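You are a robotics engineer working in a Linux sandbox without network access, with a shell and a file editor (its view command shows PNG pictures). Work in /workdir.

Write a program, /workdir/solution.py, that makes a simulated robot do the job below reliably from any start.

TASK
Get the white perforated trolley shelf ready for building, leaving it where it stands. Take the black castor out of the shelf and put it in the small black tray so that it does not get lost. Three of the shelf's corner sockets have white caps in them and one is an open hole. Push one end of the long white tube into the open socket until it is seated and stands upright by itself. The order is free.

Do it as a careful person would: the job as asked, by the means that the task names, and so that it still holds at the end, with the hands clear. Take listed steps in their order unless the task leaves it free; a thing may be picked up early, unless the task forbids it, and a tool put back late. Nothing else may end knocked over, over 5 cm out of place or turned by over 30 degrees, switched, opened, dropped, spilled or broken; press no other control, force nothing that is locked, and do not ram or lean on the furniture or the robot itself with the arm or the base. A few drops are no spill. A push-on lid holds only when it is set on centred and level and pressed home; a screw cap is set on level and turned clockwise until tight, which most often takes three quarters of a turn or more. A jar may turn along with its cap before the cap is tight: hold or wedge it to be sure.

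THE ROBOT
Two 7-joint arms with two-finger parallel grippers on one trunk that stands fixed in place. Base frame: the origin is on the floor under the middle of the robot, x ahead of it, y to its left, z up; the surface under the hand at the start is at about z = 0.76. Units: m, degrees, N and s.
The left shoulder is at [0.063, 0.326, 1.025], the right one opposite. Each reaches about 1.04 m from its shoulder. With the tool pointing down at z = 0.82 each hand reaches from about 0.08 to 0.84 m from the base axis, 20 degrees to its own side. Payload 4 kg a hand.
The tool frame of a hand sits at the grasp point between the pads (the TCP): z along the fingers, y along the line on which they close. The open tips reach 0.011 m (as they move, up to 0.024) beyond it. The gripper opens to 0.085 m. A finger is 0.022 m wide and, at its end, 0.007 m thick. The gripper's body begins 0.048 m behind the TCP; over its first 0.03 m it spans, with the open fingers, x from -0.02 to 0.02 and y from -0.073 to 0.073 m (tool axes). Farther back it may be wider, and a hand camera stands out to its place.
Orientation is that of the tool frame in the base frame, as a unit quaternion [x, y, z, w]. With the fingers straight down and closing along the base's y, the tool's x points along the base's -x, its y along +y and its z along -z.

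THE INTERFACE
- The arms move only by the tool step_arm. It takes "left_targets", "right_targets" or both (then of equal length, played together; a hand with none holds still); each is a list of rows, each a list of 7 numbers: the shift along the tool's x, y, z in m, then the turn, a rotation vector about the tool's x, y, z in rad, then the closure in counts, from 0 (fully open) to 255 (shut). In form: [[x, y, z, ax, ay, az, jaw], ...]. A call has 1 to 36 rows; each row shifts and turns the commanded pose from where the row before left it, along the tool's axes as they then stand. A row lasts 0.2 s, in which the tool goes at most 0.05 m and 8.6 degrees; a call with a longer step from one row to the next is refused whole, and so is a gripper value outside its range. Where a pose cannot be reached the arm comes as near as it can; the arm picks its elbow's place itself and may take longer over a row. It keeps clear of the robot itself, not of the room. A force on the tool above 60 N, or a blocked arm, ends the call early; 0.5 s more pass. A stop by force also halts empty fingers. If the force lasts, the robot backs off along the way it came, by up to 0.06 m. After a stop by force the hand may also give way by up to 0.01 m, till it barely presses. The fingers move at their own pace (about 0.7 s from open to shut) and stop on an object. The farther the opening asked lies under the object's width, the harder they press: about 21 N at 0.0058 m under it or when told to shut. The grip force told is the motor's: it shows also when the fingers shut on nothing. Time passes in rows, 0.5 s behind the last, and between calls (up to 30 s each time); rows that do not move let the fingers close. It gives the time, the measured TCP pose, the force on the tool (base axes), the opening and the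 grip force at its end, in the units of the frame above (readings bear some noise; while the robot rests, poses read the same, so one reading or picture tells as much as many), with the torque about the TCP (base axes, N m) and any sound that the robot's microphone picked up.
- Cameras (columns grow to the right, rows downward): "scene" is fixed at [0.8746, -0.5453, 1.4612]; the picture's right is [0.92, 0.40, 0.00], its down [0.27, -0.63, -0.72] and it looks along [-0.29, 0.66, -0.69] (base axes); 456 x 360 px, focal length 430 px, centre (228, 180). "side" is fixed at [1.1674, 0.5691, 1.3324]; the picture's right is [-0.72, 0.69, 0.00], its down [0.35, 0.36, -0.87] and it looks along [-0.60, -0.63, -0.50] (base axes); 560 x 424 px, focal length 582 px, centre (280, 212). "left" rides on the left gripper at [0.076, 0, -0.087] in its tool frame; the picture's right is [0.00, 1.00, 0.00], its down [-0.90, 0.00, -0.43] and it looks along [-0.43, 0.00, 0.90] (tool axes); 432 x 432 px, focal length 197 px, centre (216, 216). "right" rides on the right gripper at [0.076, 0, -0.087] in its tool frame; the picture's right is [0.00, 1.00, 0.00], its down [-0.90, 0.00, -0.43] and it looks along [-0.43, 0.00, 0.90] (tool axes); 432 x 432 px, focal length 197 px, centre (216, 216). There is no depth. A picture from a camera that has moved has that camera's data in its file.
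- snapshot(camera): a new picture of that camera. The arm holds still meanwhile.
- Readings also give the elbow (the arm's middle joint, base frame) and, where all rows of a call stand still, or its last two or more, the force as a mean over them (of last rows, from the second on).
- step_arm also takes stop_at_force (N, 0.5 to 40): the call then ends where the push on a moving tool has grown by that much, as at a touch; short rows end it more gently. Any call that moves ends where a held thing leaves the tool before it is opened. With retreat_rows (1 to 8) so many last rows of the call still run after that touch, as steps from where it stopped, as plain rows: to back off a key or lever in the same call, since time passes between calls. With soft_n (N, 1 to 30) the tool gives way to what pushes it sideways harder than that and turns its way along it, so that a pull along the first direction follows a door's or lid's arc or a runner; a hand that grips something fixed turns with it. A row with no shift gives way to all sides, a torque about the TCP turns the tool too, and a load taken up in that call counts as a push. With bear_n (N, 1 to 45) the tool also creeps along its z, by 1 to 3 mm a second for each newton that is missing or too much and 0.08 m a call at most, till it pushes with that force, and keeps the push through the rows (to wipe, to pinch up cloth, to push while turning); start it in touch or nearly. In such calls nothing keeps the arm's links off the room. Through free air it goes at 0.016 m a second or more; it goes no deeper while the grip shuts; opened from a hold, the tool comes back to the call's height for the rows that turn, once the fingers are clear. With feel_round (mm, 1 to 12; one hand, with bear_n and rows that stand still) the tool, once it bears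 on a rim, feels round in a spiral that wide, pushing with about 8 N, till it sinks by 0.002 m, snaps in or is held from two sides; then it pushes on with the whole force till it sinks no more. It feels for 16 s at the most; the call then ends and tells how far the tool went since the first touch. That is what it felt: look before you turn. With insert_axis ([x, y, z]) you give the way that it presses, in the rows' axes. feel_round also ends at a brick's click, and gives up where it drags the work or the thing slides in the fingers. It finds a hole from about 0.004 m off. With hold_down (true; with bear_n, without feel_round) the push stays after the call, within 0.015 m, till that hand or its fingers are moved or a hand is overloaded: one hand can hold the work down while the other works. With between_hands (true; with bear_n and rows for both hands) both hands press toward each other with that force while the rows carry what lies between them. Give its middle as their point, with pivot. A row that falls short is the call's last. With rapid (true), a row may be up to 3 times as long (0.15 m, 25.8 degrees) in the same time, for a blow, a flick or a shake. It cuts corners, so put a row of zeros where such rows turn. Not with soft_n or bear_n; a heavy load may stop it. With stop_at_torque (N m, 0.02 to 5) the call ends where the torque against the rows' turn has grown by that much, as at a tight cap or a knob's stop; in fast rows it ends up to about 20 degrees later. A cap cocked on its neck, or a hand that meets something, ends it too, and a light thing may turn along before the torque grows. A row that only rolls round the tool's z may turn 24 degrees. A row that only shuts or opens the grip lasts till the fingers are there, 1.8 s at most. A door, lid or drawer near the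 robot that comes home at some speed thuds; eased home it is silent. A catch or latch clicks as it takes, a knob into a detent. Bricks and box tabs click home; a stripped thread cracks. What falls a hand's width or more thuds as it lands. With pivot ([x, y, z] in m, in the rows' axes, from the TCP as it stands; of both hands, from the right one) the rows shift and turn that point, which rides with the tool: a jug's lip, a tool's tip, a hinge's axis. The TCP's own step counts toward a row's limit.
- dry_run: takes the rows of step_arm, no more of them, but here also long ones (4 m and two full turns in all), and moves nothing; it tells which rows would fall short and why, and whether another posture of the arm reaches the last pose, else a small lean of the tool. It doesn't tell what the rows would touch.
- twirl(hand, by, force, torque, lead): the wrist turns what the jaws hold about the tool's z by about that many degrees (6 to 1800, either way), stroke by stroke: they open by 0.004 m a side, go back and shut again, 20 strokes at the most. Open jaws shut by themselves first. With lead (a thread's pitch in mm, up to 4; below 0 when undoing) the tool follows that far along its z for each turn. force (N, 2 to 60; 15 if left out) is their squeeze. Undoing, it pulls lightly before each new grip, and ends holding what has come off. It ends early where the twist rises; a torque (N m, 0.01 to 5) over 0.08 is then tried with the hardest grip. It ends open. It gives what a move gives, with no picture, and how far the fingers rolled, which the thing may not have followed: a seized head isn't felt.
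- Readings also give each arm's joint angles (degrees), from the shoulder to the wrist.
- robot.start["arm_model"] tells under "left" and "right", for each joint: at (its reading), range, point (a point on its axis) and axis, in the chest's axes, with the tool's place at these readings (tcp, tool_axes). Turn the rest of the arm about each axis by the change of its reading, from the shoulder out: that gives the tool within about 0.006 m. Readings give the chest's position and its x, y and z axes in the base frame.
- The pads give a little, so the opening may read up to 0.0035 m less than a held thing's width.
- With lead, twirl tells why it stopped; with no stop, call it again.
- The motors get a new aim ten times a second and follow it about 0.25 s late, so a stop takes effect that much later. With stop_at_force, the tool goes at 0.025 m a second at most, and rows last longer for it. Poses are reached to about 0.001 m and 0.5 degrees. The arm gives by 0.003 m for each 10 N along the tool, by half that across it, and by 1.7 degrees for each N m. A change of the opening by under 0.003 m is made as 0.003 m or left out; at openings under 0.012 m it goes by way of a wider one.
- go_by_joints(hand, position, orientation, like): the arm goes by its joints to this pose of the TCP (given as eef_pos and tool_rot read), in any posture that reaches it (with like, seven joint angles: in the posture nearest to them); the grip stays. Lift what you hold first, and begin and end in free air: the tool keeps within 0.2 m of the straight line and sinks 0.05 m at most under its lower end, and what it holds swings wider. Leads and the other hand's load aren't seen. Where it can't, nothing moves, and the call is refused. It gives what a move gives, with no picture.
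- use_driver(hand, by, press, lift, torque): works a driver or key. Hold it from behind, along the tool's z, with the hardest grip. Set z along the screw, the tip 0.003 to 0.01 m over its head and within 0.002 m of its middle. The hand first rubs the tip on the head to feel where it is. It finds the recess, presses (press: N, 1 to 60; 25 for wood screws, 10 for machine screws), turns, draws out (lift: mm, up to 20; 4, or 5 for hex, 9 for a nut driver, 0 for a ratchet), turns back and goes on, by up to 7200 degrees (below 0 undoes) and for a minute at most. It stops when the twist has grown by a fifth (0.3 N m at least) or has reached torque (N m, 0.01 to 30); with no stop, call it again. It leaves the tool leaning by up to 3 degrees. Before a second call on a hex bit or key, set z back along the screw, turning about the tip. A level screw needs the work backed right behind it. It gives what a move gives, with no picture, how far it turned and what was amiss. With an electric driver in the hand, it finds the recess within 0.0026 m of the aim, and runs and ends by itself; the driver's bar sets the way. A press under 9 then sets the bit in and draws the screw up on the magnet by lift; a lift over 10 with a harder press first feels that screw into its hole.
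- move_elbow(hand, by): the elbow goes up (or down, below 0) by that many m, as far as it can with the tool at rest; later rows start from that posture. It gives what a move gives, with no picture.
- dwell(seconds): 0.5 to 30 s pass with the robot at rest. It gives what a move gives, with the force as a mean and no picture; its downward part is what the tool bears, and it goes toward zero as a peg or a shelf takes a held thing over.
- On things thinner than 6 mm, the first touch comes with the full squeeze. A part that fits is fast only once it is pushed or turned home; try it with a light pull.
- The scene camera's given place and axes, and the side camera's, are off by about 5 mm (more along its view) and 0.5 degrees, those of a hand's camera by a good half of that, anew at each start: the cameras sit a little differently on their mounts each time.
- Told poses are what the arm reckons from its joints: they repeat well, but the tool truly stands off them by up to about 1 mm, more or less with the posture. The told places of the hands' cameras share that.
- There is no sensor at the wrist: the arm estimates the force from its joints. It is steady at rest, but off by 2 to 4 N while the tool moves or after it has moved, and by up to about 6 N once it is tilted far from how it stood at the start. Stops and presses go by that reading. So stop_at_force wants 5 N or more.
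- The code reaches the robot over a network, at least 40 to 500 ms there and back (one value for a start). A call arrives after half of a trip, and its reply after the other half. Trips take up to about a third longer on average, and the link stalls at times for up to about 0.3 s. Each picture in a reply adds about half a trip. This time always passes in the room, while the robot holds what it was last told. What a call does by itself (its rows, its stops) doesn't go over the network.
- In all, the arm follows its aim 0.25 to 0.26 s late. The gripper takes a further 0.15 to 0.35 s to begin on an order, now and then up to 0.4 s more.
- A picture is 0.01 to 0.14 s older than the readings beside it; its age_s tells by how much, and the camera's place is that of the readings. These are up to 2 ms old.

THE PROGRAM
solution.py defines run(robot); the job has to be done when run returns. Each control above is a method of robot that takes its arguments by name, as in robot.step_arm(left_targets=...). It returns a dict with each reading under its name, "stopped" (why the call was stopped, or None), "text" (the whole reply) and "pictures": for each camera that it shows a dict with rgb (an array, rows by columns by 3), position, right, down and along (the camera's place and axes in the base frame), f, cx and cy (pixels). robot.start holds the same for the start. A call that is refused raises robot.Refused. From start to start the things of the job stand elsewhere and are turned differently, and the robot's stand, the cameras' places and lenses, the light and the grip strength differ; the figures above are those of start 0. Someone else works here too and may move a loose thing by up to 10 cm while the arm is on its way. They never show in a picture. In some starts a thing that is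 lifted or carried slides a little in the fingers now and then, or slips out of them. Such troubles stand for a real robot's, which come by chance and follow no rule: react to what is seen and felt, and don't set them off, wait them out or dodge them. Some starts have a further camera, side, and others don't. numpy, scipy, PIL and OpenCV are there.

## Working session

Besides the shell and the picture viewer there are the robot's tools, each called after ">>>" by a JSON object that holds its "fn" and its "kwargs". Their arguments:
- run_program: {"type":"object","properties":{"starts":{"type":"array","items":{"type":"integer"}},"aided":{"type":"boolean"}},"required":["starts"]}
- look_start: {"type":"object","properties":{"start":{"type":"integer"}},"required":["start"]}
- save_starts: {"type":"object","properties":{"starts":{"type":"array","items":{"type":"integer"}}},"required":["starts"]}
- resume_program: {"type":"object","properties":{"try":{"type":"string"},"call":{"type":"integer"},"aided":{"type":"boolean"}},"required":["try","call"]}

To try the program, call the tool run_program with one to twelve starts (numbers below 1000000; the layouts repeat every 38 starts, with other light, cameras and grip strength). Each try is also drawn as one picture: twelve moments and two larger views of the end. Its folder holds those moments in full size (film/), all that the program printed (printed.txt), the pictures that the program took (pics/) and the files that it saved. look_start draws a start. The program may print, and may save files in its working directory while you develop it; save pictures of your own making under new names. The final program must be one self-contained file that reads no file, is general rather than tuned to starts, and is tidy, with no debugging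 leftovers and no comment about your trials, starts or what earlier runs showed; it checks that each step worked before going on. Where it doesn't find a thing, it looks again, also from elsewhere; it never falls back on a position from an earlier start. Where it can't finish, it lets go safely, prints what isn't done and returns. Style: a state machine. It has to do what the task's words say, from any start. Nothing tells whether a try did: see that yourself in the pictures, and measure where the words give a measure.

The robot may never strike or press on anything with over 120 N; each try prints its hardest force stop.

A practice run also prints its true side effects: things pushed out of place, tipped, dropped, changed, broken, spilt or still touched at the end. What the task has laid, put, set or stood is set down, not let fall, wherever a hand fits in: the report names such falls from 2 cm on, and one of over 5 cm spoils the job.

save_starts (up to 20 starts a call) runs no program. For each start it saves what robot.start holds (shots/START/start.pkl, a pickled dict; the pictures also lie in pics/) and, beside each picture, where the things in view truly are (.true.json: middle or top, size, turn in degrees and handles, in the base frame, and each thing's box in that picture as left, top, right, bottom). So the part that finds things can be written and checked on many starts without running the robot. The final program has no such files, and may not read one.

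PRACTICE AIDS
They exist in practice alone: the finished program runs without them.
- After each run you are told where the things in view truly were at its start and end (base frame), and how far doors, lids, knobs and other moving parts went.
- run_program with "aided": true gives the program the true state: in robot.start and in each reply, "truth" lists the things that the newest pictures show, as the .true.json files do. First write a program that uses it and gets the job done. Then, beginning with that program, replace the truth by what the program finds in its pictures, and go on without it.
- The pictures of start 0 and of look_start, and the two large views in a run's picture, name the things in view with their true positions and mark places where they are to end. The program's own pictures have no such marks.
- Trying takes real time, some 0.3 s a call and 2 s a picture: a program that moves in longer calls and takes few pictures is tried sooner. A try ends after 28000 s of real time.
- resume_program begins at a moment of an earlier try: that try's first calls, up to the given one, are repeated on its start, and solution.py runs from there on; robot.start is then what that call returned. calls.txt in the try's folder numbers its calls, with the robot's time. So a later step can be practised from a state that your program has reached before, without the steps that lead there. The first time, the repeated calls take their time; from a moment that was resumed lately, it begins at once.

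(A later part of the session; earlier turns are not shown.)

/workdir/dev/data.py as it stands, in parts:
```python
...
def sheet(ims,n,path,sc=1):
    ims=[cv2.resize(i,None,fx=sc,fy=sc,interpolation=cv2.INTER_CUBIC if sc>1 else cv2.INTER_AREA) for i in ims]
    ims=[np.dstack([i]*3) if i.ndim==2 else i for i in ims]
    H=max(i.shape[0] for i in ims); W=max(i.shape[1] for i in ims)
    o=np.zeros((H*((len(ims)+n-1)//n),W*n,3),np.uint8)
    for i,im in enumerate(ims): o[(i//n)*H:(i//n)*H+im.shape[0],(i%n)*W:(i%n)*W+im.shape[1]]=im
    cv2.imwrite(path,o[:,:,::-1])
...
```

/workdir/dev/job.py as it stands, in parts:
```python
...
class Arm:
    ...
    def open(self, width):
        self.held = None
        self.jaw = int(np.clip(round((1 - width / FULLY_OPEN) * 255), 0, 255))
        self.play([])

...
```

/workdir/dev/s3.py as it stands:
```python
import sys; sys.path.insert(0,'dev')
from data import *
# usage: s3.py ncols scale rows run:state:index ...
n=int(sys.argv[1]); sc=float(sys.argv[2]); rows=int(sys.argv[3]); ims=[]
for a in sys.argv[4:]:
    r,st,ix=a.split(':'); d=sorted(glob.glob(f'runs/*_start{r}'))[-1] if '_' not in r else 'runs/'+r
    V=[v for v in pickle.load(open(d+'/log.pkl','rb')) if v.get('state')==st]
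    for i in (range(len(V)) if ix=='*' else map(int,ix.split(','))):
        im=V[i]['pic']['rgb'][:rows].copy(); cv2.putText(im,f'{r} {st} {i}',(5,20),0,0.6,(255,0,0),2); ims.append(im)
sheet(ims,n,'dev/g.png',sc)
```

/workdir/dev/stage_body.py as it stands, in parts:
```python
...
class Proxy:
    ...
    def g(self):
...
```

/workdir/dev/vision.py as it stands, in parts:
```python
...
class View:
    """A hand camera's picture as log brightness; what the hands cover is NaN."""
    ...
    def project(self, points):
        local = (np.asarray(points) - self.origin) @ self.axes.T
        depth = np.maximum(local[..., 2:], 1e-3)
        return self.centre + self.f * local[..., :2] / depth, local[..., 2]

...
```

>>> {"fn": "run_program", "kwargs": {"starts": [10,11,12,13,14,15,16,17,18,19,20,21], "aided": true}}

```text
start 10: the program ran to its end; ended at 602 s after 341 calls; force stops 0; side effects: none; picture: runs/013_start10/film.png
truly, at the start (base frame, m): castor middle [0.72, -0.104, 0.77], turned -90.0 degrees; make-up tray middle [0.903, -0.077, 0.772], turned -32.0 degrees; plastic tube middle [0.72, 0.17, 0.766], turned 89.0 degrees; single tray near right corner socket top [0.641, 0.07, 0.778], turned -90.0 degrees; end cap middle [0.641, -0.21, 0.786], turned -90.0 degrees; first castor swivel middle [0.72, -0.082, 0.777], turned to 0.0 degrees (shut 0.0, open 360.0); first castor wheel middle [0.72, -0.076, 0.779], turned to -94.9 degrees (shut 0.0, open 360.0); shelf tray middle [0.72, -0.07, 0.777], turned -90.0 degrees; end cap middle [0.799, -0.21, 0.786], turned -90.0 degrees; end cap middle [0.799, 0.07, 0.786], turned -90.0 degrees
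truly, at the end (base frame, m): castor middle [0.773, -0.056, 0.774], turned -8.0 degrees; make-up tray middle [0.903, -0.077, 0.772], turned -32.0 degrees; plastic tube middle [0.72, 0.17, 0.766], turned 89.0 degrees; single tray near right corner socket top [0.641, 0.07, 0.778], turned -90.0 degrees; first castor wheel middle [0.761, -0.083, 0.774], turned to -182.1 degrees (shut 0.0, open 360.0); first castor swivel middle [0.764, -0.077, 0.774], turned to -3.3 degrees (shut 0.0, open 360.0); end cap middle [0.8, -0.21, 0.786], turned -97.0 degrees; shelf tray middle [0.72, -0.07, 0.777], turned -90.0 degrees; end cap middle [0.64, -0.21, 0.786], turned -96.0 degrees; end cap middle [0.8, 0.07, 0.786], turned -96.0 degrees; lipstick cap middle [0.988, -0.244, 0.806], turned 174.0 degrees; lipstick cap middle [0.987, -0.269, 0.816], turned 172.0 degrees; slim lipstick cap middle [0.986, -0.293, 0.828], turned 170.0 degrees; lipstick cap middle [1.012, -0.248, 0.808], turned 169.0 degrees; lipstick cap middle [1.013, -0.273, 0.814], turned 176.0 degrees; eye pencil middle [0.969, -0.368, 0.835], turned -89.0 degrees
truly, parts that move: first castor swivel turns from 0 (shut) to 360 (open) degrees: 0 at the start, -3.3 to 0 on the way, -3.3 at the end; first castor wheel turns from 0 (shut) to 360 (open) degrees: -94.9 at the start, -195.3 to -93.9 on the way, -182.1 at the end
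STAGED slip at [ 0.719 -0.079  0.832] 0.0
TAKE_CASTOR: the right hand has lost what it held
The tray is not where it was.
The tray is not where it was.
The tray is not where it was.
The tray is not where it was.
The tray is not where it was.
The tray is not where it was.
CARRY_CASTOR: it has been tried too often
The tray is not where it was.
The tray is not where it was.
The tray is not where it was.
The tray is not where it was.
The tray is not where it was.
The tray is not where it was.
CARRY_CASTOR: it has been tried too often
The tray is not where it was.
The tray is not where it was.
The tray is not where it was.
The tray is not where it was.
The tray is not where it was.
The tray is not where it was.
CARRY_CASTOR: it has been tried too often
The tray is not where it was.
The tray is not where it was.
The tray is not where it was.
The tray is not where it was.
The tray is not where it was.
The tray is not where it was.
CARRY_CASTOR: it has been tried too often
The tray is not where it was.
The tray is not where it was.
The tray is not where it was.
The tray is not where it was.
The tray is not where it was.
The tray is not where it was.
CARRY_CASTOR: it has been tried too often
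NOT DONE: the castor is not in the tray.
NOT DONE: the tube is not in the socket.

start 11: the program ran to its end; ended at 162 s after 80 calls; force stops 0; side effects: none; picture: runs/013_start11/film.png
truly, at the start (base frame, m): castor middle [0.67, -0.104, 0.77], turned -90.0 degrees; make-up tray middle [0.87, 0.081, 0.772], turned 78.0 degrees; plastic tube middle [0.67, 0.17, 0.766], turned 89.0 degrees; single tray near right corner socket top [0.591, 0.07, 0.778], turned -90.0 degrees; end cap middle [0.591, -0.21, 0.786], turned -90.0 degrees; first castor wheel middle [0.67, -0.076, 0.779], turned to -94.9 degrees (shut 0.0, open 360.0); first castor swivel middle [0.67, -0.082, 0.777], turned to 0.0 degrees (shut 0.0, open 360.0); shelf tray middle [0.67, -0.07, 0.777], turned -90.0 degrees; end cap middle [0.749, 0.07, 0.786], turned -90.0 degrees; end cap middle [0.749, -0.21, 0.786], turned -90.0 degrees
truly, at the end (base frame, m): castor middle [0.711, -0.11, 0.77], turned -136.0 degrees; make-up tray middle [0.87, 0.081, 0.772], turned 78.0 degrees; plastic tube middle [0.67, 0.17, 0.766], turned 89.0 degrees; single tray near right corner socket top [0.591, 0.07, 0.778], turned -90.0 degrees; shelf tray middle [0.67, -0.07, 0.777], turned -90.0 degrees; first castor swivel middle [0.727, -0.125, 0.777], turned to -5.6 degrees (shut 0.0, open 360.0); first castor wheel middle [0.732, -0.129, 0.779], turned to -155.9 degrees (shut 0.0, open 360.0); end cap middle [0.591, -0.21, 0.786], turned -90.0 degrees; end cap middle [0.749, 0.07, 0.786], turned -90.0 degrees; end cap middle [0.749, -0.21, 0.786], turned -90.0 degrees; lipstick cap middle [0.938, -0.244, 0.806], turned 174.0 degrees; lipstick cap middle [0.937, -0.269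, 0.816], turned 172.0 degrees; slim lipstick cap middle [0.936, -0.293, 0.828], turned 170.0 degrees; lipstick cap middle [0.962, -0.248, 0.808], turned 169.0 degrees; lipstick cap middle [0.963, -0.273, 0.814], turned 176.0 degrees
truly, parts that move: first castor wheel turns from 0 (shut) to 360 (open) degrees: -94.9 at the start, -167.5 to -94.1 on the way, -155.9 at the end; first castor swivel turns from 0 (shut) to 360 (open) degrees: 0 at the start, -5.6 to 0 on the way, -5.6 at the end
STAGED slip at [ 0.668 -0.069  0.873] 0.0
TAKE_CASTOR: the left hand has lost what it held
TAKE_CASTOR: the castor does not lie where it did
TAKE_CASTOR: the castor does not lie where it did
TAKE_CASTOR: the castor does not lie where it did
TAKE_CASTOR: the castor does not lie where it did
TAKE_CASTOR: the castor does not lie where it did
NOT DONE: the castor is not in the tray.
NOT DONE: the tube is not in the socket.

start 12: the program ran to its end; ended at 266 s after 133 calls; force stops 0; side effects: plug was pushed out of place; picture: runs/013_start12/film.png
truly, at the start (base frame, m): castor middle [0.67, -0.104, 0.77], turned -90.0 degrees; make-up tray middle [0.884, 0.059, 0.772], turned 52.0 degrees; plastic tube middle [0.67, 0.17, 0.766], turned 89.0 degrees; single tray near right corner socket top [0.591, 0.07, 0.778], turned -90.0 degrees; end cap middle [0.591, -0.21, 0.786], turned -90.0 degrees; first castor swivel middle [0.67, -0.082, 0.777], turned to 0.0 degrees (shut 0.0, open 360.0); first castor wheel middle [0.67, -0.076, 0.779], turned to -94.9 degrees (shut 0.0, open 360.0); shelf tray middle [0.67, -0.07, 0.777], turned -90.0 degrees; end cap middle [0.749, -0.21, 0.786], turned -90.0 degrees; end cap middle [0.749, 0.07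, 0.786], turned -90.0 degrees
truly, at the end (base frame, m): castor middle [0.714, -0.006, 0.772], turned 96.0 degrees; make-up tray middle [0.884, 0.059, 0.772], turned 52.0 degrees; plastic tube middle [0.67, 0.17, 0.766], turned 89.0 degrees; single tray near right corner socket top [0.54, 0.003, 0.778], turned -64.0 degrees; end cap middle [0.683, 0.072, 0.786], turned -58.0 degrees; first castor swivel middle [0.724, -0.026, 0.777], turned to -10.2 degrees (shut 0.0, open 360.0); first castor wheel middle [0.727, -0.032, 0.779], turned to -169.5 degrees (shut 0.0, open 360.0); shelf tray middle [0.672, -0.089, 0.777], turned -64.0 degrees; end cap middle [0.804, -0.181, 0.786], turned -71.0 degrees; end cap middle [0.66, -0.25, 0.786], turned -58.0 degrees
truly, parts that move: first castor swivel turns from 0 (shut) to 360 (open) degrees: 0 at the start, -10.4 to 0.1 on the way, -10.2 at the end; first castor wheel turns from 0 (shut) to 360 (open) degrees: -94.9 at the start, -173.6 to -94.3 on the way, -169.5 at the end
STAGED slip at [ 0.706 -0.013  0.874] 0.0
CARRY_CASTOR: the left hand has lost what it held
The tray is not where it was.
CARRY_CASTOR: the tray is not to be seen
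The tray is not where it was.
CARRY_CASTOR: the tray is not to be seen
TAKE_CASTOR: the castor does not lie where it did
TAKE_CASTOR: the castor does not lie where it did
TAKE_CASTOR: the castor does not lie where it did
NOT DONE: the castor is not in the tray.
NOT DONE: the tube is not in the socket.

start 13: the program ran to its end; ended at 119 s after 45 calls; force stops 0; side effects: none; picture: runs/013_start13/film.png
truly, at the start (base frame, m): castor middle [0.62, -0.104, 0.77], turned -90.0 degrees; make-up tray middle [0.783, -0.004, 0.772], turned 160.0 degrees; plastic tube middle [0.62, 0.17, 0.766], turned 89.0 degrees; single tray near right corner socket top [0.541, 0.07, 0.778], turned -90.0 degrees; end cap middle [0.541, -0.21, 0.786], turned -90.0 degrees; first castor wheel middle [0.62, -0.076, 0.779], turned to -94.9 degrees (shut 0.0, open 360.0); first castor swivel middle [0.62, -0.082, 0.777], turned to 0.0 degrees (shut 0.0, open 360.0); shelf tray middle [0.62, -0.07, 0.777], turned -90.0 degrees; end cap middle [0.699, -0.21, 0.786], turned -90.0 degrees; end cap middle [0.699, 0.07, 0.786], turned -90.0 degrees; lipstick cap middle [0.888, -0.244, 0.806], turned 174.0 degrees; lipstick cap middle [0.887, -0.269, 0.816], turned 172.0 degrees; slim lipstick cap middle [0.886, -0.293, 0.828], turned 170.0 degrees; lipstick cap middle [0.912, -0.248, 0.808], turned 169.0 degrees; lipstick cap middle [0.913, -0.273, 0.814], turned 176.0 degrees
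truly, at the end (base frame, m): castor middle [0.773, -0.01, 0.773], turned -159.0 degrees; make-up tray middle [0.783, -0.004, 0.772], turned 160.0 degrees; plastic tube middle [0.62, 0.17, 0.766], turned 89.0 degrees; single tray near right corner socket top [0.541, 0.07, 0.778], turned -90.0 degrees; shelf tray middle [0.62, -0.07, 0.777], turned -90.0 degrees; end cap middle [0.7, 0.07, 0.786], turned -83.0 degrees; first castor swivel middle [0.793, -0.001, 0.779], turned to -1.4 degrees (shut 0.0, open 360.0); first castor wheel middle [0.799, 0.001, 0.78], turned to -298.4 degrees (shut 0.0, open 360.0); end cap middle [0.699, -0.211, 0.786], turned -84.0 degrees; end cap middle [0.54, -0.21, 0.786], turned -96.0 degrees; lipstick cap middle [0.888, -0.244, 0.806], turned 174.0 degrees; lipstick cap middle [0.887, -0.269, 0.816], turned 172.0 degrees; lipstick cap middle [0.912, -0.248, 0.808], turned 169.0 degrees; slim lipstick cap middle [0.886, -0.293, 0.828], turned 170.0 degrees; lipstick cap middle [0.913, -0.273, 0.814], turned 176.0 degrees; blue lip balm cap middle [0.943, -0.251, 0.804], turned 172.0 degrees
truly, parts that move: first castor wheel turns from 0 (shut) to 360 (open) degrees: -94.9 at the start, -300.3 to -94.3 on the way, -298.4 at the end; first castor swivel turns from 0 (shut) to 360 (open) degrees: 0 at the start, -1.7 to 0 on the way, -1.4 at the end
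STAGED slip at [ 0.655 -0.062  0.876] 0.0
CARRY_CASTOR: the right hand has lost what it held
The castor is in the tray.
NOT DONE: the tube is not in the socket.

start 14: the program ran to its end; ended at 221 s after 129 calls; force stops 0; side effects: none; picture: runs/013_start14/film.png
truly, at the start (base frame, m): castor middle [0.67, -0.154, 0.77], turned -90.0 degrees; make-up tray middle [0.87, -0.207, 0.772], turned -5.0 degrees; plastic tube middle [0.67, 0.12, 0.766], turned 89.0 degrees; single tray near right corner socket top [0.591, 0.02, 0.778], turned -90.0 degrees; end cap middle [0.591, -0.26, 0.786], turned -90.0 degrees; first castor wheel middle [0.67, -0.126, 0.779], turned to -94.9 degrees (shut 0.0, open 360.0); first castor swivel middle [0.67, -0.132, 0.777], turned to 0.0 degrees (shut 0.0, open 360.0); shelf tray middle [0.67, -0.12, 0.777], turned -90.0 degrees; end cap middle [0.749, -0.26, 0.786], turned -90.0 degrees; end cap middle [0.749, 0.02, 0.786], turned -90.0 degrees
truly, at the end (base frame, m): castor middle [0.839, -0.27, 0.768], turned 180.0 degrees; make-up tray middle [0.87, -0.207, 0.772], turned -5.0 degrees; plastic tube middle [0.67, 0.12, 0.766], turned 89.0 degrees; single tray near right corner socket top [0.59, 0.02, 0.778], turned -90.0 degrees; end cap middle [0.59, -0.26, 0.786], turned -90.0 degrees; end cap middle [0.749, -0.26, 0.786], turned -90.0 degrees; shelf tray middle [0.67, -0.12, 0.777], turned -90.0 degrees; end cap middle [0.749, 0.02, 0.786], turned -90.0 degrees; first castor swivel middle [0.842, -0.292, 0.774], turned to -2.1 degrees (shut 0.0, open 360.0); first castor wheel middle [0.843, -0.298, 0.776], turned to -170.0 degrees (shut 0.0, open 360.0)
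truly, parts that move: first castor wheel turns from 0 (shut) to 360 (open) degrees: -94.9 at the start, -170 to -94.4 on the way, -170 at the end; first castor swivel turns from 0 (shut) to 360 (open) degrees: 0 at the start, -2.1 to 0 on the way, -2.1 at the end
STAGED slip at [ 0.791 -0.22   0.876] 0.0
LAY_CASTOR: the right hand has lost what it held
the castor is not to be seen
CHECK_TRAY: the castor does not show in the tray
the castor is not to be seen
CHECK_TRAY: the castor does not show in the tray
the castor is not to be seen
CHECK_TRAY: the castor does not show in the tray
FIND_CASTOR: no hand reaches both the castor and the tray
FIND_CASTOR: no hand reaches both the castor and the tray
NOT DONE: the castor is not in the tray.
NOT DONE: the tube is not in the socket.

start 15: the program ran to its end; ended at 415 s after 185 calls; force stops 0; side effects: none; picture: runs/013_start15/film.png
truly, at the start (base frame, m): castor middle [0.67, -0.154, 0.77], turned -90.0 degrees; make-up tray middle [0.84, -0.33, 0.772], turned 2.0 degrees; plastic tube middle [0.67, 0.12, 0.766], turned 89.0 degrees; single tray near right corner socket top [0.591, 0.02, 0.778], turned -90.0 degrees; end cap middle [0.591, -0.26, 0.786], turned -90.0 degrees; first castor swivel middle [0.67, -0.132, 0.777], turned to 0.0 degrees (shut 0.0, open 360.0); first castor wheel middle [0.67, -0.126, 0.779], turned to -94.9 degrees (shut 0.0, open 360.0); shelf tray middle [0.67, -0.12, 0.777], turned -90.0 degrees; end cap middle [0.749, -0.26, 0.786], turned -90.0 degrees; end cap middle [0.749, 0.02, 0.786], turned -90.0 degrees
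truly, at the end (base frame, m): castor middle [0.845, -0.333, 0.773], turned 13.0 degrees; make-up tray middle [0.84, -0.33, 0.772], turned 2.0 degrees; plastic tube middle [0.67, 0.12, 0.766], turned 89.0 degrees; single tray near right corner socket top [0.591, 0.02, 0.778], turned -90.0 degrees; end cap middle [0.59, -0.26, 0.786], turned -96.0 degrees; end cap middle [0.75, -0.26, 0.786], turned -97.0 degrees; first castor wheel middle [0.817, -0.337, 0.78], turned to -70.2 degrees (shut 0.0, open 360.0); first castor swivel middle [0.823, -0.336, 0.779], turned to 2.7 degrees (shut 0.0, open 360.0); shelf tray middle [0.67, -0.12, 0.777], turned -90.0 degrees; eye pencil middle [0.919, -0.418, 0.835], turned -89.0 degrees; slim lipstick cap middle [0.936, -0.343, 0.828], turned 170.0 degrees; lipstick cap middle [0.937, -0.319, 0.816], turned 172.0 degrees; lipstick cap middle [0.938, -0.294, 0.806], turned 174.0 degrees; lip crayon middle [0.944, -0.417, 0.827], turned -91.0 degrees; slim lipstick middle [0.936, -0.343, 0.8], turned 170.0 degrees; blusher brush middle [0.964, -0.421, 0.833], turned -89.0 degrees
truly, parts that move: first castor swivel turns from 0 (shut) to 360 (open) degrees: 0 at the start, -0.6 to 2.7 on the way, 2.7 at the end; first castor wheel turns from 0 (shut) to 360 (open) degrees: -94.9 at the start, -243.4 to -8 on the way, -70.2 at the end
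The tray is not where it was.
CARRY_CASTOR: the tray is not to be seen
The tray is not where it was.
CARRY_CASTOR: the tray is not to be seen
The tray is not where it was.
CARRY_CASTOR: the tray is not to be seen
The tray is not where it was.
CARRY_CASTOR: the tray is not to be seen
STAGED slip at [ 0.858 -0.331  0.873] 0.0
LAY_CASTOR: the right hand has lost what it held
the castor is not to be seen
CHECK_TRAY: the castor does not show in the tray
NOT DONE: the castor is not in the tray.
NOT DONE: the tube is not in the socket.

start 16: the program ran to its end; ended at 100 s after 35 calls; force stops 0; side effects: none; picture: runs/013_start16/film.png
truly, at the start (base frame, m): castor middle [0.62, -0.154, 0.77], turned -90.0 degrees; make-up tray middle [0.76, -0.343, 0.772], turned 110.0 degrees; plastic tube middle [0.62, 0.12, 0.766], turned 89.0 degrees; single tray near right corner socket top [0.541, 0.02, 0.778], turned -90.0 degrees; end cap middle [0.541, -0.26, 0.786], turned -90.0 degrees; end cap middle [0.699, 0.02, 0.786], turned -90.0 degrees; first castor swivel middle [0.62, -0.132, 0.777], turned to 0.0 degrees (shut 0.0, open 360.0); first castor wheel middle [0.62, -0.126, 0.779], turned to -94.9 degrees (shut 0.0, open 360.0); end cap middle [0.699, -0.26, 0.786], turned -90.0 degrees; shelf tray middle [0.62, -0.12, 0.777], turned -90.0 degrees
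truly, at the end (base frame, m): castor middle [0.782, -0.344, 0.773], turned -1.0 degrees; make-up tray middle [0.76, -0.343, 0.772], turned 110.0 degrees; plastic tube middle [0.62, 0.12, 0.766], turned 89.0 degrees; single tray near right corner socket top [0.541, 0.02, 0.778], turned -90.0 degrees; end cap middle [0.699, -0.26, 0.786], turned -90.0 degrees; first castor wheel middle [0.754, -0.343, 0.78], turned to -245.8 degrees (shut 0.0, open 360.0); end cap middle [0.541, -0.26, 0.786], turned -90.0 degrees; first castor swivel middle [0.76, -0.343, 0.779], turned to 0.5 degrees (shut 0.0, open 360.0); eye pencil middle [0.869, -0.418, 0.835], turned -89.0 degrees; slim lipstick cap middle [0.886, -0.343, 0.828], turned 170.0 degrees; lipstick cap middle [0.887, -0.319, 0.816], turned 172.0 degrees; lipstick cap middle [0.888, -0.294, 0.806], turned 174.0 degrees; lip crayon middle [0.894, -0.417, 0.827], turned -91.0 degrees; shelf tray middle [0.62, -0.12, 0.777], turned -90.0 degrees; slim lipstick middle [0.886, -0.343, 0.8], turned 170.0 degrees; blusher brush middle [0.914, -0.421, 0.833], turned -89.0 degrees
truly, parts that move: first castor swivel turns from 0 (shut) to 360 (open) degrees: 0 at the start, -0.7 to 0.5 on the way, 0.5 at the end; first castor wheel turns from 0 (shut) to 360 (open) degrees: -94.9 at the start, -245.8 to -94.6 on the way, -245.8 at the end
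STAGED carry_castor tray (0.07, -0.07)
The tray is not where it was.
The castor is in the tray.
NOT DONE: the tube is not in the socket.

start 17: the program ran to its end; ended at 76 s after 31 calls; force stops 0; side effects: none; picture: runs/013_start17/film.png
truly, at the start (base frame, m): castor middle [0.67, -0.154, 0.77], turned -90.0 degrees; make-up tray middle [0.858, -0.045, 0.772], turned -147.0 degrees; plastic tube middle [0.67, 0.12, 0.766], turned 89.0 degrees; single tray near right corner socket top [0.591, 0.02, 0.778], turned -90.0 degrees; end cap middle [0.591, -0.26, 0.786], turned -90.0 degrees; first castor wheel middle [0.67, -0.126, 0.779], turned to -94.9 degrees (shut 0.0, open 360.0); first castor swivel middle [0.67, -0.132, 0.777], turned to 0.0 degrees (shut 0.0, open 360.0); shelf tray middle [0.67, -0.12, 0.777], turned -90.0 degrees; end cap middle [0.749, -0.26, 0.786], turned -90.0 degrees; end cap middle [0.749, 0.02, 0.786], turned -90.0 degrees
truly, at the end (base frame, m): castor middle [0.876, -0.039, 0.773], turned 19.0 degrees; make-up tray middle [0.858, -0.045, 0.772], turned -147.0 degrees; plastic tube middle [0.67, 0.12, 0.766], turned 89.0 degrees; single tray near right corner socket top [0.591, 0.02, 0.778], turned -90.0 degrees; end cap middle [0.749, 0.02, 0.786], turned -90.0 degrees; shelf tray middle [0.67, -0.12, 0.777], turned -90.0 degrees; first castor wheel middle [0.849, -0.048, 0.78], turned to -246.5 degrees (shut 0.0, open 360.0); first castor swivel middle [0.855, -0.046, 0.779], turned to -0.4 degrees (shut 0.0, open 360.0); end cap middle [0.749, -0.26, 0.786], turned -90.0 degrees; end cap middle [0.591, -0.26, 0.786], turned -90.0 degrees; lipstick cap middle [0.938, -0.294, 0.806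], turned 174.0 degrees; lipstick cap middle [0.937, -0.319, 0.816], turned 172.0 degrees; lipstick cap middle [0.962, -0.298, 0.808], turned 169.0 degrees; slim lipstick cap middle [0.936, -0.343, 0.828], turned 170.0 degrees; lipstick cap middle [0.963, -0.323, 0.814], turned 176.0 degrees; blue lip balm cap middle [0.993, -0.301, 0.804], turned 172.0 degrees
truly, parts that move: first castor wheel turns from 0 (shut) to 360 (open) degrees: -94.9 at the start, -246.5 to -94.9 on the way, -246.5 at the end; first castor swivel turns from 0 (shut) to 360 (open) degrees: 0 at the start, -1.1 to 0 on the way, -0.4 at the end
STAGED lay_castor tray (-0.05, 0.06)
The castor did not come to lie in the tray.
The castor is in the tray.
NOT DONE: the tube is not in the socket.

start 18: the program ran to its end; ended at 76 s after 30 calls; force stops 0; side effects: none; picture: runs/013_start18/film.png
truly, at the start (base frame, m): castor middle [0.67, -0.104, 0.77], turned -90.0 degrees; make-up tray middle [0.875, 0.08, 0.772], turned -91.0 degrees; plastic tube middle [0.67, 0.17, 0.766], turned 89.0 degrees; single tray near right corner socket top [0.591, 0.07, 0.778], turned -90.0 degrees
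truly, at the end (base frame, m): castor middle [0.87, 0.082, 0.773], turned 166.0 degrees; make-up tray middle [0.881, 0.078, 0.772], turned -91.0 degrees; plastic tube middle [0.67, 0.17, 0.766], turned 89.0 degrees; single tray near right corner socket top [0.591, 0.07, 0.778], turned -90.0 degrees; end cap middle [0.749, 0.07, 0.786], turned -90.0 degrees; first castor swivel middle [0.892, 0.076, 0.779], turned to 1.3 degrees (shut 0.0, open 360.0); first castor wheel middle [0.898, 0.074, 0.78], turned to -244.3 degrees (shut 0.0, open 360.0); shelf tray middle [0.67, -0.07, 0.777], turned -90.0 degrees; end cap middle [0.591, -0.21, 0.786], turned -90.0 degrees; end cap middle [0.749, -0.21, 0.786], turned -90.0 degrees; paper tissue middle [1.138, 0.107, 0.774], its own corners [[1.092, 0.184, 0.76], [1.076, 0.083, 0.76], [1.163, 0.053, 0.76], [1.215, 0.114, 0.769]], 57% lying open; lipstick cap middle [0.938, -0.244, 0.806], turned 174.0 degrees; lipstick cap middle [0.962, -0.247, 0.808], turned 169.0 degrees
truly, parts that move: first castor swivel turns from 0 (shut) to 360 (open) degrees: 0 at the start, 0 to 1.3 on the way, 1.3 at the end; first castor wheel turns from 0 (shut) to 360 (open) degrees: -94.9 at the start, -248.3 to -94.3 on the way, -244.3 at the end
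STAGED lay_castor tray (0.02, -0.02)
The castor did not come to lie in the tray.
The castor is in the tray.
NOT DONE: the tube is not in the socket.

start 19: the program ran to its end; ended at 89 s after 36 calls; force stops 0; side effects: none; picture: runs/013_start19/film.png
truly, at the start (base frame, m): castor middle [0.67, -0.154, 0.77], turned -90.0 degrees; make-up tray middle [0.896, 0.028, 0.772], turned 35.0 degrees; plastic tube middle [0.67, 0.12, 0.766], turned 89.0 degrees; single tray near right corner socket top [0.591, 0.02, 0.778], turned -90.0 degrees; end cap middle [0.591, -0.26, 0.786], turned -90.0 degrees; first castor swivel middle [0.67, -0.132, 0.777], turned to 0.0 degrees (shut 0.0, open 360.0); first castor wheel middle [0.67, -0.126, 0.779], turned to -94.9 degrees (shut 0.0, open 360.0); shelf tray middle [0.67, -0.12, 0.777], turned -90.0 degrees; end cap middle [0.749, -0.26, 0.786], turned -90.0 degrees; end cap middle [0.749, 0.02, 0.786], turned -90.0 degrees
truly, at the end (base frame, m): castor middle [0.885, 0.033, 0.773], turned 160.0 degrees; make-up tray middle [0.896, 0.028, 0.772], turned 35.0 degrees; plastic tube middle [0.67, 0.12, 0.766], turned 89.0 degrees; single tray near right corner socket top [0.591, 0.02, 0.778], turned -90.0 degrees; end cap middle [0.749, 0.02, 0.786], turned -90.0 degrees; first castor swivel middle [0.906, 0.025, 0.779], turned to 0.2 degrees (shut 0.0, open 360.0); first castor wheel middle [0.912, 0.023, 0.78], turned to -251.6 degrees (shut 0.0, open 360.0); shelf tray middle [0.67, -0.12, 0.777], turned -90.0 degrees; end cap middle [0.591, -0.26, 0.786], turned -90.0 degrees; end cap middle [0.749, -0.26, 0.786], turned -90.0 degrees; paper tissue middle [1.138, 0.057,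 0.774], its own corners [[1.092, 0.134, 0.76], [1.076, 0.033, 0.76], [1.163, 0.003, 0.76], [1.215, 0.064, 0.769]], 57% lying open; lipstick cap middle [0.938, -0.294, 0.806], turned 174.0 degrees; lipstick cap middle [0.962, -0.297, 0.808], turned 169.0 degrees; lipstick cap middle [0.937, -0.319, 0.816], turned 172.0 degrees
truly, parts that move: first castor swivel turns from 0 (shut) to 360 (open) degrees: 0 at the start, -0.4 to 0.2 on the way, 0.2 at the end; first castor wheel turns from 0 (shut) to 360 (open) degrees: -94.9 at the start, -257.9 to -94.9 on the way, -251.6 at the end
STAGED take_castor castor (0.03, 0.05)
TAKE_CASTOR: the castor does not lie where it did
The castor is in the tray.
NOT DONE: the tube is not in the socket.

start 20: the program ran to its end; ended at 282 s after 116 calls; force stops 0; side effects: tray is still touched; picture: runs/013_start20/film.png
truly, at the start (base frame, m): castor middle [0.67, -0.204, 0.77], turned -90.0 degrees; make-up tray middle [0.884, -0.184, 0.772], turned 36.0 degrees; plastic tube middle [0.67, 0.07, 0.766], turned 89.0 degrees; single tray near right corner socket top [0.59, -0.03, 0.778], turned -90.0 degrees; end cap middle [0.591, -0.31, 0.786], turned -90.0 degrees; first castor swivel middle [0.67, -0.182, 0.777], turned to 0.0 degrees (shut 0.0, open 360.0); first castor wheel middle [0.67, -0.176, 0.779], turned to -94.9 degrees (shut 0.0, open 360.0); shelf tray middle [0.67, -0.17, 0.777], turned -90.0 degrees; end cap middle [0.749, -0.31, 0.786], turned -90.0 degrees; end cap middle [0.749, -0.03, 0.786], turned -90.0 degrees
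truly, at the end (base frame, m): castor middle [0.801, -0.218, 0.772], turned -145.0 degrees; make-up tray middle [0.885, -0.183, 0.772], turned 35.0 degrees; plastic tube middle [0.67, 0.07, 0.766], turned 89.0 degrees; single tray near right corner socket top [0.591, -0.03, 0.778], turned -90.0 degrees; first castor wheel middle [0.792, -0.191, 0.772], turned to -167.2 degrees (shut 0.0, open 360.0); first castor swivel middle [0.794, -0.197, 0.772], turned to 4.1 degrees (shut 0.0, open 360.0); shelf tray middle [0.671, -0.17, 0.777], turned -90.0 degrees; end cap middle [0.751, -0.31, 0.786], turned -96.0 degrees; end cap middle [0.751, -0.03, 0.786], turned -96.0 degrees; lipstick cap middle [0.938, -0.344, 0.806], turned 174.0 degrees; end cap middle [0.592, -0.31, 0.786], turned -96.0 degrees; lipstick cap middle [0.937, -0.369, 0.816], turned 172.0 degrees; lipstick cap middle [0.962, -0.348, 0.808], turned 169.0 degrees; blue lip balm cap middle [0.993, -0.351, 0.804], turned 172.0 degrees; cosmetics organiser middle [1.051, -0.431, 0.822], turned 172.0 degrees; paper tissue middle [1.138, 0.007, 0.774], its own corners [[1.092, 0.084, 0.76], [1.076, -0.017, 0.76], [1.163, -0.047, 0.76], [1.215, 0.014, 0.769]], 57% lying open
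truly, parts that move: first castor swivel turns from 0 (shut) to 360 (open) degrees: 0 at the start, -1 to 4.1 on the way, 4.1 at the end; first castor wheel turns from 0 (shut) to 360 (open) degrees: -94.9 at the start, -167.6 to -93.7 on the way, -167.2 at the end
STAGED slip at [ 0.751 -0.207  0.877] 0.0
CARRY_CASTOR: the right hand has lost what it held
TAKE_CASTOR: the fingers met something above the castor
TAKE_CASTOR: the right hand did not get to its place: None
TAKE_CASTOR: the fingers met something above the castor
TAKE_CASTOR: the right fingers shut to 0.0000 m
TAKE_CASTOR: the fingers met something above the castor
NOT DONE: the castor is not in the tray.
NOT DONE: the tube is not in the socket.

start 21: the program ran to its end; ended at 155 s after 85 calls; force stops 0; side effects: none; picture: runs/013_start21/film.png
truly, at the start (base frame, m): castor middle [0.72, -0.104, 0.77], turned -90.0 degrees; make-up tray middle [0.876, 0.069, 0.772], turned 169.0 degrees; plastic tube middle [0.72, 0.17, 0.766], turned 89.0 degrees; single tray near right corner socket top [0.641, 0.07, 0.778], turned -90.0 degrees; end cap middle [0.641, -0.21, 0.786], turned -90.0 degrees; first castor swivel middle [0.72, -0.082, 0.777], turned to 0.0 degrees (shut 0.0, open 360.0); first castor wheel middle [0.72, -0.076, 0.779], turned to -94.9 degrees (shut 0.0, open 360.0); shelf tray middle [0.72, -0.07, 0.777], turned -90.0 degrees; end cap middle [0.799, -0.21, 0.786], turned -90.0 degrees; end cap middle [0.799, 0.07, 0.786], turned -90.0 degrees
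truly, at the end (base frame, m): castor middle [0.76, 0.005, 0.772], turned 138.0 degrees; make-up tray middle [0.876, 0.069, 0.772], turned 169.0 degrees; plastic tube middle [0.72, 0.17, 0.766], turned 89.0 degrees; single tray near right corner socket top [0.641, 0.07, 0.778], turned -90.0 degrees; end cap middle [0.799, 0.07, 0.786], turned -90.0 degrees; first castor swivel middle [0.777, -0.008, 0.777], turned to -2.5 degrees (shut 0.0, open 360.0); first castor wheel middle [0.782, -0.012, 0.779], turned to -166.8 degrees (shut 0.0, open 360.0); shelf tray middle [0.72, -0.07, 0.777], turned -90.0 degrees; end cap middle [0.641, -0.21, 0.786], turned -90.0 degrees; end cap middle [0.799, -0.21, 0.786], turned -90.0 degrees
truly, parts that move: first castor swivel turns from 0 (shut) to 360 (open) degrees: 0 at the start, -2.5 to 0 on the way, -2.5 at the end; first castor wheel turns from 0 (shut) to 360 (open) degrees: -94.9 at the start, -170 to -94.8 on the way, -166.8 at the end
STAGED slip at [0.742 0.026 0.876] 0.0
CARRY_CASTOR: the left hand has lost what it held
TAKE_CASTOR: the castor does not lie where it did
TAKE_CASTOR: the castor does not lie where it did
TAKE_CASTOR: the castor does not lie where it did
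TAKE_CASTOR: the castor does not lie where it did
TAKE_CASTOR: the castor does not lie where it did
NOT DONE: the castor is not in the tray.
NOT DONE: the tube is not in the socket.
```

```bash
cd /workdir; for n in 15 10 11 12; do echo "=== $n"; grep -v '^       [lr] ' runs/013_start$n/detail.txt | cut -c1-170 | head -32; done; python dev/s3.py 4 1 432 15:carry_castor:0,1 10:carry_castor:0 12:carry_castor:0 11:take_castor:1 21:take_castor:1 14:find_castor:2,3
```

```text
=== 15
choose t=0.0 
find_castor t=0.0 
   find_shelf Shelf(centre=array([ 0.672, -0.118,  0.794]), yaw=np.float64(90.0), score=1.1234004497528076, socket=array([0.593, 0.022, 0.794]))
   find_tray Tray(centre=array([ 0.8597, -0.3388,  0.772 ]), yaw=np.float64(82.5), score=0.7767348307073416)
   find_castor Castor(wheel=array([ 0.6706, -0.1198,  0.779 ]), stem=-91.95028497726736, width=0.03442272509269784)
take_castor t=28.8 {'arm': 'right', 'pitch': 55.0, 'stem_ahead': 0.0}
   find_castor Castor(wheel=array([ 0.671 , -0.1258,  0.779 ]), stem=-90.59358967506955, width=0.02502973809432074)
carry_castor t=44.6 
   find_tray None
   find_tray None
   find_tray None
   find_tray None
   find_tray None
recover t=64.3 
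choose t=86.0 
find_castor t=86.0 
   find_shelf Shelf(centre=array([ 0.672, -0.118,  0.794]), yaw=np.float64(90.0), score=1.0912842750549316, socket=array([0.593, 0.022, 0.794]))
   find_tray Tray(centre=array([ 0.8602, -0.3399,  0.772 ]), yaw=np.float64(82.5), score=0.7703507610853739)
   find_castor Castor(wheel=array([ 0.6686, -0.1294,  0.779 ]), stem=88.80318678423984, width=0.034556526717908764)
take_castor t=104.5 {'arm': 'right', 'pitch': 55.0, 'stem_ahead': 1.0}
   find_castor Castor(wheel=array([ 0.6717, -0.1389,  0.779 ]), stem=89.54553405509174, width=0.02407856345738868)
carry_castor t=120.9 
   find_tray None
   find_tray None
   find_tray None
   find_tray None
   find_tray None
recover t=140.8 
choose t=162.3 
find_castor t=162.3 
   find_shelf None
   find_shelf Shelf(centre=array([ 0.672, -0.118,  0.794]), yaw=np.float64(90.0), score=0.8692829012870789, socket=array([0.593, 0.022, 0.794]))
=== 10
choose t=0.0 
find_castor t=0.0 
   find_shelf Shelf(centre=array([ 0.72 , -0.07 ,  0.794]), yaw=np.float64(90.0), score=1.0254909992218018, socket=array([0.641, 0.07 , 0.794]))
   find_tray Tray(centre=array([ 0.9033, -0.0798,  0.772 ]), yaw=np.float64(52.5), score=0.8922475106685633)
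   find_castor Castor(wheel=array([ 0.7168, -0.0728,  0.779 ]), stem=-90.17855166421974, width=0.03603722090723971)
take_castor t=28.9 {'arm': 'right', 'pitch': 55.0, 'stem_ahead': 0.0}
   find_castor Castor(wheel=array([ 0.7184, -0.0733,  0.779 ]), stem=-91.57793307976799, width=0.02321157144831132)
recover t=46.5 
choose t=50.9 
find_castor t=50.9 
   find_shelf Shelf(centre=array([ 0.72 , -0.07 ,  0.794]), yaw=np.float64(90.0), score=1.007773995399475, socket=array([0.641, 0.07 , 0.794]))
   find_tray Tray(centre=array([ 0.9014, -0.0755,  0.772 ]), yaw=np.float64(60.0), score=0.8894620486366986)
   find_castor Castor(wheel=array([ 0.7286, -0.125 ,  0.779 ]), stem=37.26388104968011, width=0.045276529355745776)
take_castor t=70.7 {'arm': 'right', 'pitch': 55.0, 'stem_ahead': 1.0}
   find_castor Castor(wheel=array([ 0.7311, -0.1346,  0.779 ]), stem=56.292514904712746, width=0.029952122957200067)
carry_castor t=84.7 
   find_tray None
   find_tray None
   find_tray Tray(centre=array([ 0.9018, -0.0773,  0.772 ]), yaw=np.float64(52.5), score=0.8845553822152886)
carry_castor t=96.8 
   find_tray None
   find_tray None
   find_tray Tray(centre=array([ 0.9022, -0.0772,  0.772 ]), yaw=np.float64(52.5), score=0.8847205939820242)
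carry_castor t=107.7 
   find_tray None
   find_tray None
   find_tray Tray(centre=array([ 0.9017, -0.0776,  0.772 ]), yaw=np.float64(52.5), score=0.8830409356725146)
carry_castor t=118.8 
   find_tray None
   find_tray None
   find_tray Tray(centre=array([ 0.9014, -0.0773,  0.772 ]), yaw=np.float64(52.5), score=0.8884103367267032)
carry_castor t=129.6 
=== 11
choose t=0.0 
find_castor t=0.0 
   find_shelf Shelf(centre=array([ 0.672, -0.07 ,  0.794]), yaw=np.float64(90.0), score=1.1098357439041138, socket=array([0.593, 0.07 , 0.794]))
   find_tray Tray(centre=array([0.882 , 0.0852, 0.772 ]), yaw=np.float64(75.0), score=0.9197469197469198)
   find_castor Castor(wheel=array([ 0.6689, -0.0732,  0.779 ]), stem=-89.86625545553692, width=0.0320022470985688)
take_castor t=28.1 {'arm': 'left', 'pitch': 55.0, 'stem_ahead': 1.0}
   find_castor Castor(wheel=array([ 0.6684, -0.0742,  0.779 ]), stem=-89.54898548699212, width=0.024030742869867727)
recover t=46.3 
choose t=50.5 
find_castor t=50.5 
   find_shelf Shelf(centre=array([ 0.672, -0.07 ,  0.794]), yaw=np.float64(90.0), score=1.1225218772888184, socket=array([0.593, 0.07 , 0.794]))
   find_tray Tray(centre=array([0.8814, 0.0848, 0.772 ]), yaw=np.float64(75.0), score=0.9181364392678869)
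   find_castor Castor(wheel=array([ 0.7359, -0.1249,  0.779 ]), stem=147.92982587482075, width=0.03795041702966251)
take_castor t=68.6 {'arm': 'left', 'pitch': 55.0, 'stem_ahead': 0.0}
   find_castor Castor(wheel=array([ 0.7294, -0.13  ,  0.779 ]), stem=46.633155929750195, width=0.03998494676743514)
recover t=72.0 
choose t=76.5 
find_castor t=76.5 
   find_shelf Shelf(centre=array([ 0.672, -0.07 ,  0.794]), yaw=np.float64(90.0), score=0.7233082056045532, socket=array([0.593, 0.07 , 0.794]))
   find_tray Tray(centre=array([0.8792, 0.0853, 0.772 ]), yaw=np.float64(75.0), score=0.917601683029453)
   find_castor Castor(wheel=array([ 0.7345, -0.127 ,  0.779 ]), stem=140.80225939257855, width=0.033910206378240604)
take_castor t=88.9 {'arm': 'left', 'pitch': 55.0, 'stem_ahead': 0.0}
   find_castor Castor(wheel=array([ 0.725 , -0.1279,  0.779 ]), stem=16.562012886482243, width=0.03274609437056508)
recover t=92.2 
choose t=96.6 
find_castor t=96.6 
   find_shelf Shelf(centre=array([ 0.672, -0.068,  0.794]), yaw=np.float64(90.0), score=0.8393347859382629, socket=array([0.593, 0.072, 0.794]))
   find_tray Tray(centre=array([0.8811, 0.0881, 0.772 ]), yaw=np.float64(75.0), score=0.9115776081424937)
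   find_castor Castor(wheel=array([ 0.7396, -0.1293,  0.779 ]), stem=138.77783159109794, width=0.04609501579554903)
take_castor t=107.3 {'arm': 'left', 'pitch': 55.0, 'stem_ahead': 0.0}
   find_castor Castor(wheel=array([ 0.7241, -0.128 ,  0.779 ]), stem=14.150007343511632, width=0.03251223044103946)
recover t=111.5 
=== 12
choose t=0.0 
find_castor t=0.0 
   find_shelf Shelf(centre=array([ 0.672, -0.066,  0.794]), yaw=np.float64(90.0), score=1.0908249616622925, socket=array([0.593, 0.074, 0.794]))
   find_tray Tray(centre=array([0.8925, 0.0629, 0.772 ]), yaw=np.float64(52.5), score=0.9016511127063891)
   find_castor Castor(wheel=array([ 0.6731, -0.0697,  0.779 ]), stem=-90.57417096697307, width=0.03312861609861284)
take_castor t=27.1 {'arm': 'left', 'pitch': 55.0, 'stem_ahead': 1.0}
   find_castor Castor(wheel=array([ 0.6717, -0.0752,  0.779 ]), stem=-89.29280064443371, width=0.024072227703011873)
carry_castor t=41.4 
recover t=46.5 
choose t=50.5 
find_castor t=50.5 
   find_shelf Shelf(centre=array([ 0.672, -0.066,  0.794]), yaw=np.float64(90.0), score=1.0795644521713257, socket=array([0.593, 0.074, 0.794]))
   find_tray Tray(centre=array([0.8923, 0.0627, 0.772 ]), yaw=np.float64(52.5), score=0.904744787922358)
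   find_castor Castor(wheel=array([ 0.7385, -0.0572,  0.779 ]), stem=123.256366040371, width=0.04828272715885551)
take_castor t=66.7 {'arm': 'left', 'pitch': 55.0, 'stem_ahead': 0.0}
   find_castor Castor(wheel=array([ 0.743 , -0.0574,  0.779 ]), stem=125.90502614248517, width=0.037201461072317255)
carry_castor t=84.4 
   find_tray None
   find_tray None
   find_tray None
   find_tray None
   find_tray None
recover t=101.0 
choose t=120.2 
find_castor t=120.2 
   find_shelf None
   find_shelf Shelf(centre=array([ 0.6909, -0.1083,  0.794 ]), yaw=np.float64(125.0), score=0.8244794607162476, socket=array([ 0.5458, -0.0389,  0.794 ]))
   find_tray Tray(centre=array([0.8894, 0.061 , 0.772 ]), yaw=np.float64(52.5), score=0.9022441993153291)
   find_castor Castor(wheel=array([ 0.732 , -0.0402,  0.779 ]), stem=125.39451016272103, width=0.03822763489163672)
take_castor t=143.0 {'arm': 'left', 'pitch': 55.0, 'stem_ahead': 0.0}
   find_castor Castor(wheel=array([ 0.73  , -0.0372,  0.779 ]), stem=115.18447802997643, width=0.027358308887063254)
carry_castor t=161.4 
```

View /workdir/dev/g.png

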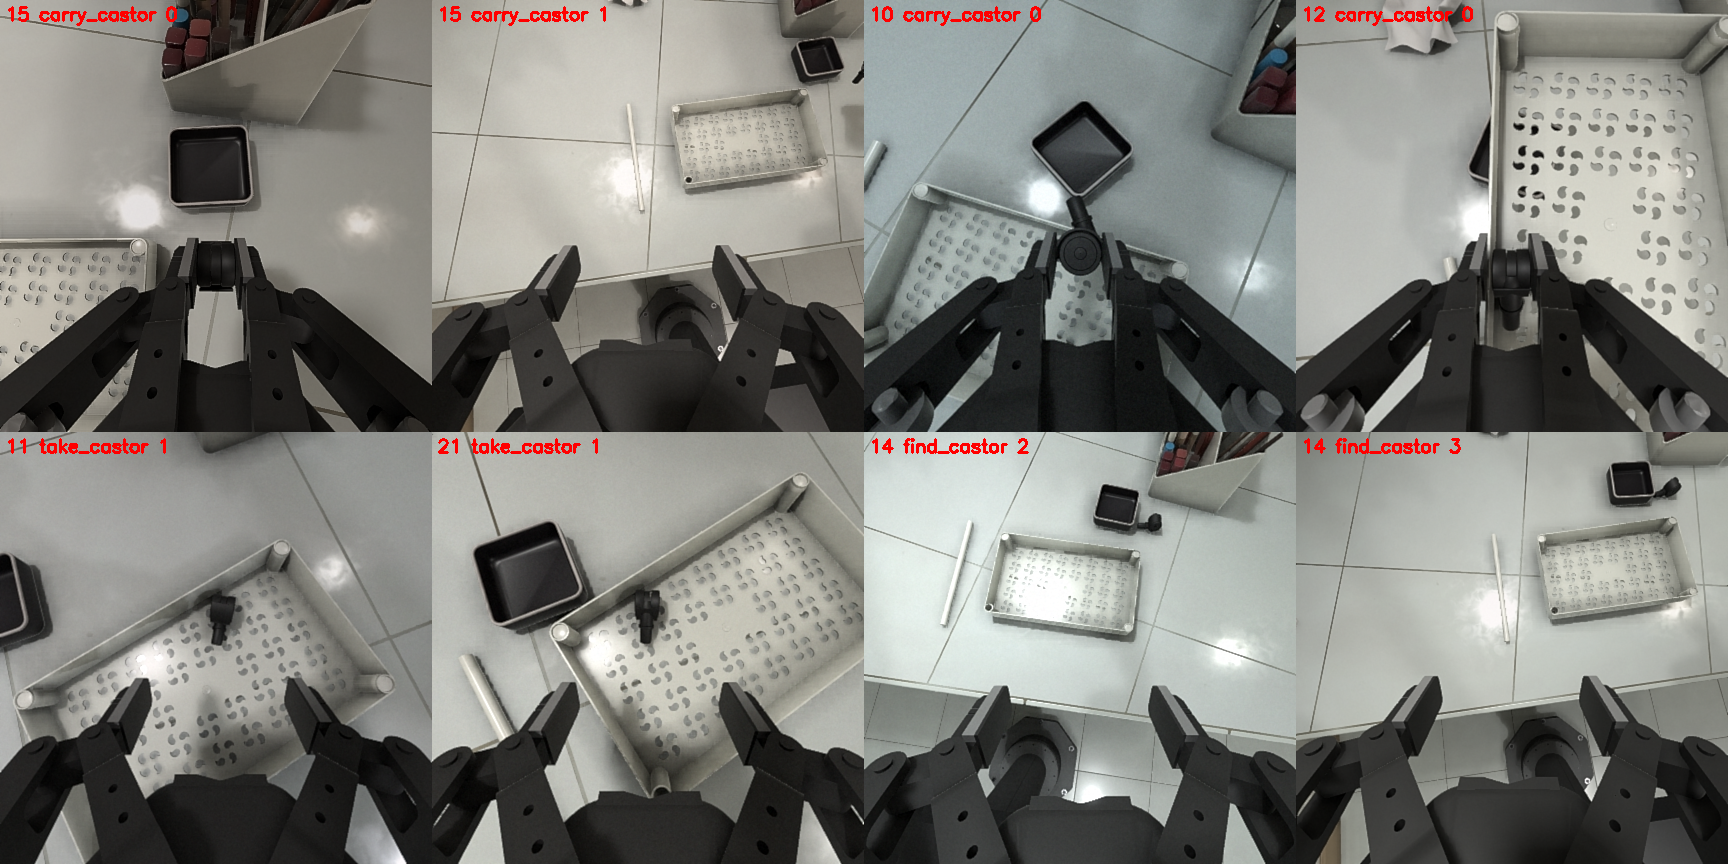

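```bash
cd /workdir; python - <<'EOF'
import json,glob
t=json.load(open(glob.glob('shots/0/pics/*scene.true.json')[0]))
t=t if isinstance(t,list) else t.get('things',t)
for x in t:
    if any(k in x['name'] for k in ('castor','make-up','shelf','tube','socket')): print(x)
EOF
cat > /tmp/z.py <<'EOF'
import sys; sys.path.insert(0,'dev')
from data import *; from vision import *
ims=[]
def crop(d,st,i,c,r=45):
    V=[v for v in pickle.load(open('runs/'+d+'/log.pkl','rb')) if v.get('state')==st][i]
    w=View(V['pic'],V['tip']); p=w.project(np.array(c))[0].astype(int)
    im=np.pad(V['pic']['rgb'],((r,r),(r,r),(0,0)))[p[1]:p[1]+2*r,p[0]:p[0]+2*r]
    ims.append((255*(im/255.)**0.55).astype(np.uint8))
crop('013_start10','take_castor',0,[0.72,-0.085,0.779])
crop('013_start10','take_castor',1,[0.735,-0.125,0.779])
crop('013_start10','take_castor',2,[0.76,-0.08,0.779])
crop('013_start11','take_castor',1,[0.722,-0.12,0.779])
crop('013_start12','take_castor',1,[0.735,-0.05,0.779])
crop('013_start20','take_castor',1,[0.795,-0.2,0.779])
crop('013_start15','carry_castor',0,[0.84,-0.33,0.772],70)
ims[-1]=cv2.resize(ims[-1],(90,90),interpolation=cv2.INTER_AREA)
crop('013_start16','check_tray',0,[0.76,-0.343,0.772])
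sheet(ims,4,'dev/g.png',4)
EOF
python /tmp/z.py
```

```text
{'name': 'castor', 'centre': [0.67, -0.104, 0.77], 'size': [0.016, 0.016, 0.018], 'yaw': -90.0, 'tilt': 90, 'foot_top_z': [0.762, 0.778], 'box': [219, 262, 229, 274]}
{'name': 'make-up tray', 'centre': [0.888, -0.084, 0.772], 'size': [0.092, 0.092, 0.024], 'yaw': -1.0, 'tilt': 0, 'foot_top_z': [0.76, 0.784], 'box': [306, 268, 367, 329]}
{'name': 'plastic tube', 'centre': [0.67, 0.17, 0.766], 'size': [0.012, 0.012, 0.245], 'yaw': 89.0, 'tilt': 90, 'foot_top_z': [0.76, 0.772], 'box': [221, 165, 320, 198]}
{'name': 'single tray near right corner socket', 'top': [0.591, 0.07, 0.778], 'size': [0.014, 0.014], 'yaw': -90.0}
{'name': 'first castor wheel', 'centre': [0.67, -0.076, 0.779], 'moves': 'turns', 'axis': [1.0, 0.0, 0.0], 'pivot': [0.67, -0.076, 0.779], 'now': -94.9, 'shut_open': [0.0, 360.0], 'box': [224, 247, 237, 263]}
{'name': 'first castor swivel', 'centre': [0.67, -0.082, 0.777], 'moves': 'turns', 'axis': [0.0, -1.0, 0.0], 'pivot': [0.67, -0.097, 0.77], 'now': 0.0, 'shut_open': [0.0, 360.0], 'box': [221, 248, 233, 265]}
{'name': 'shelf tray', 'centre': [0.67, -0.07, 0.777], 'size': [0.298, 0.177, 0.034], 'yaw': -90.0, 'tilt': 0, 'foot_top_z': [0.76, 0.794], 'box': [154, 188, 294, 338]}
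```

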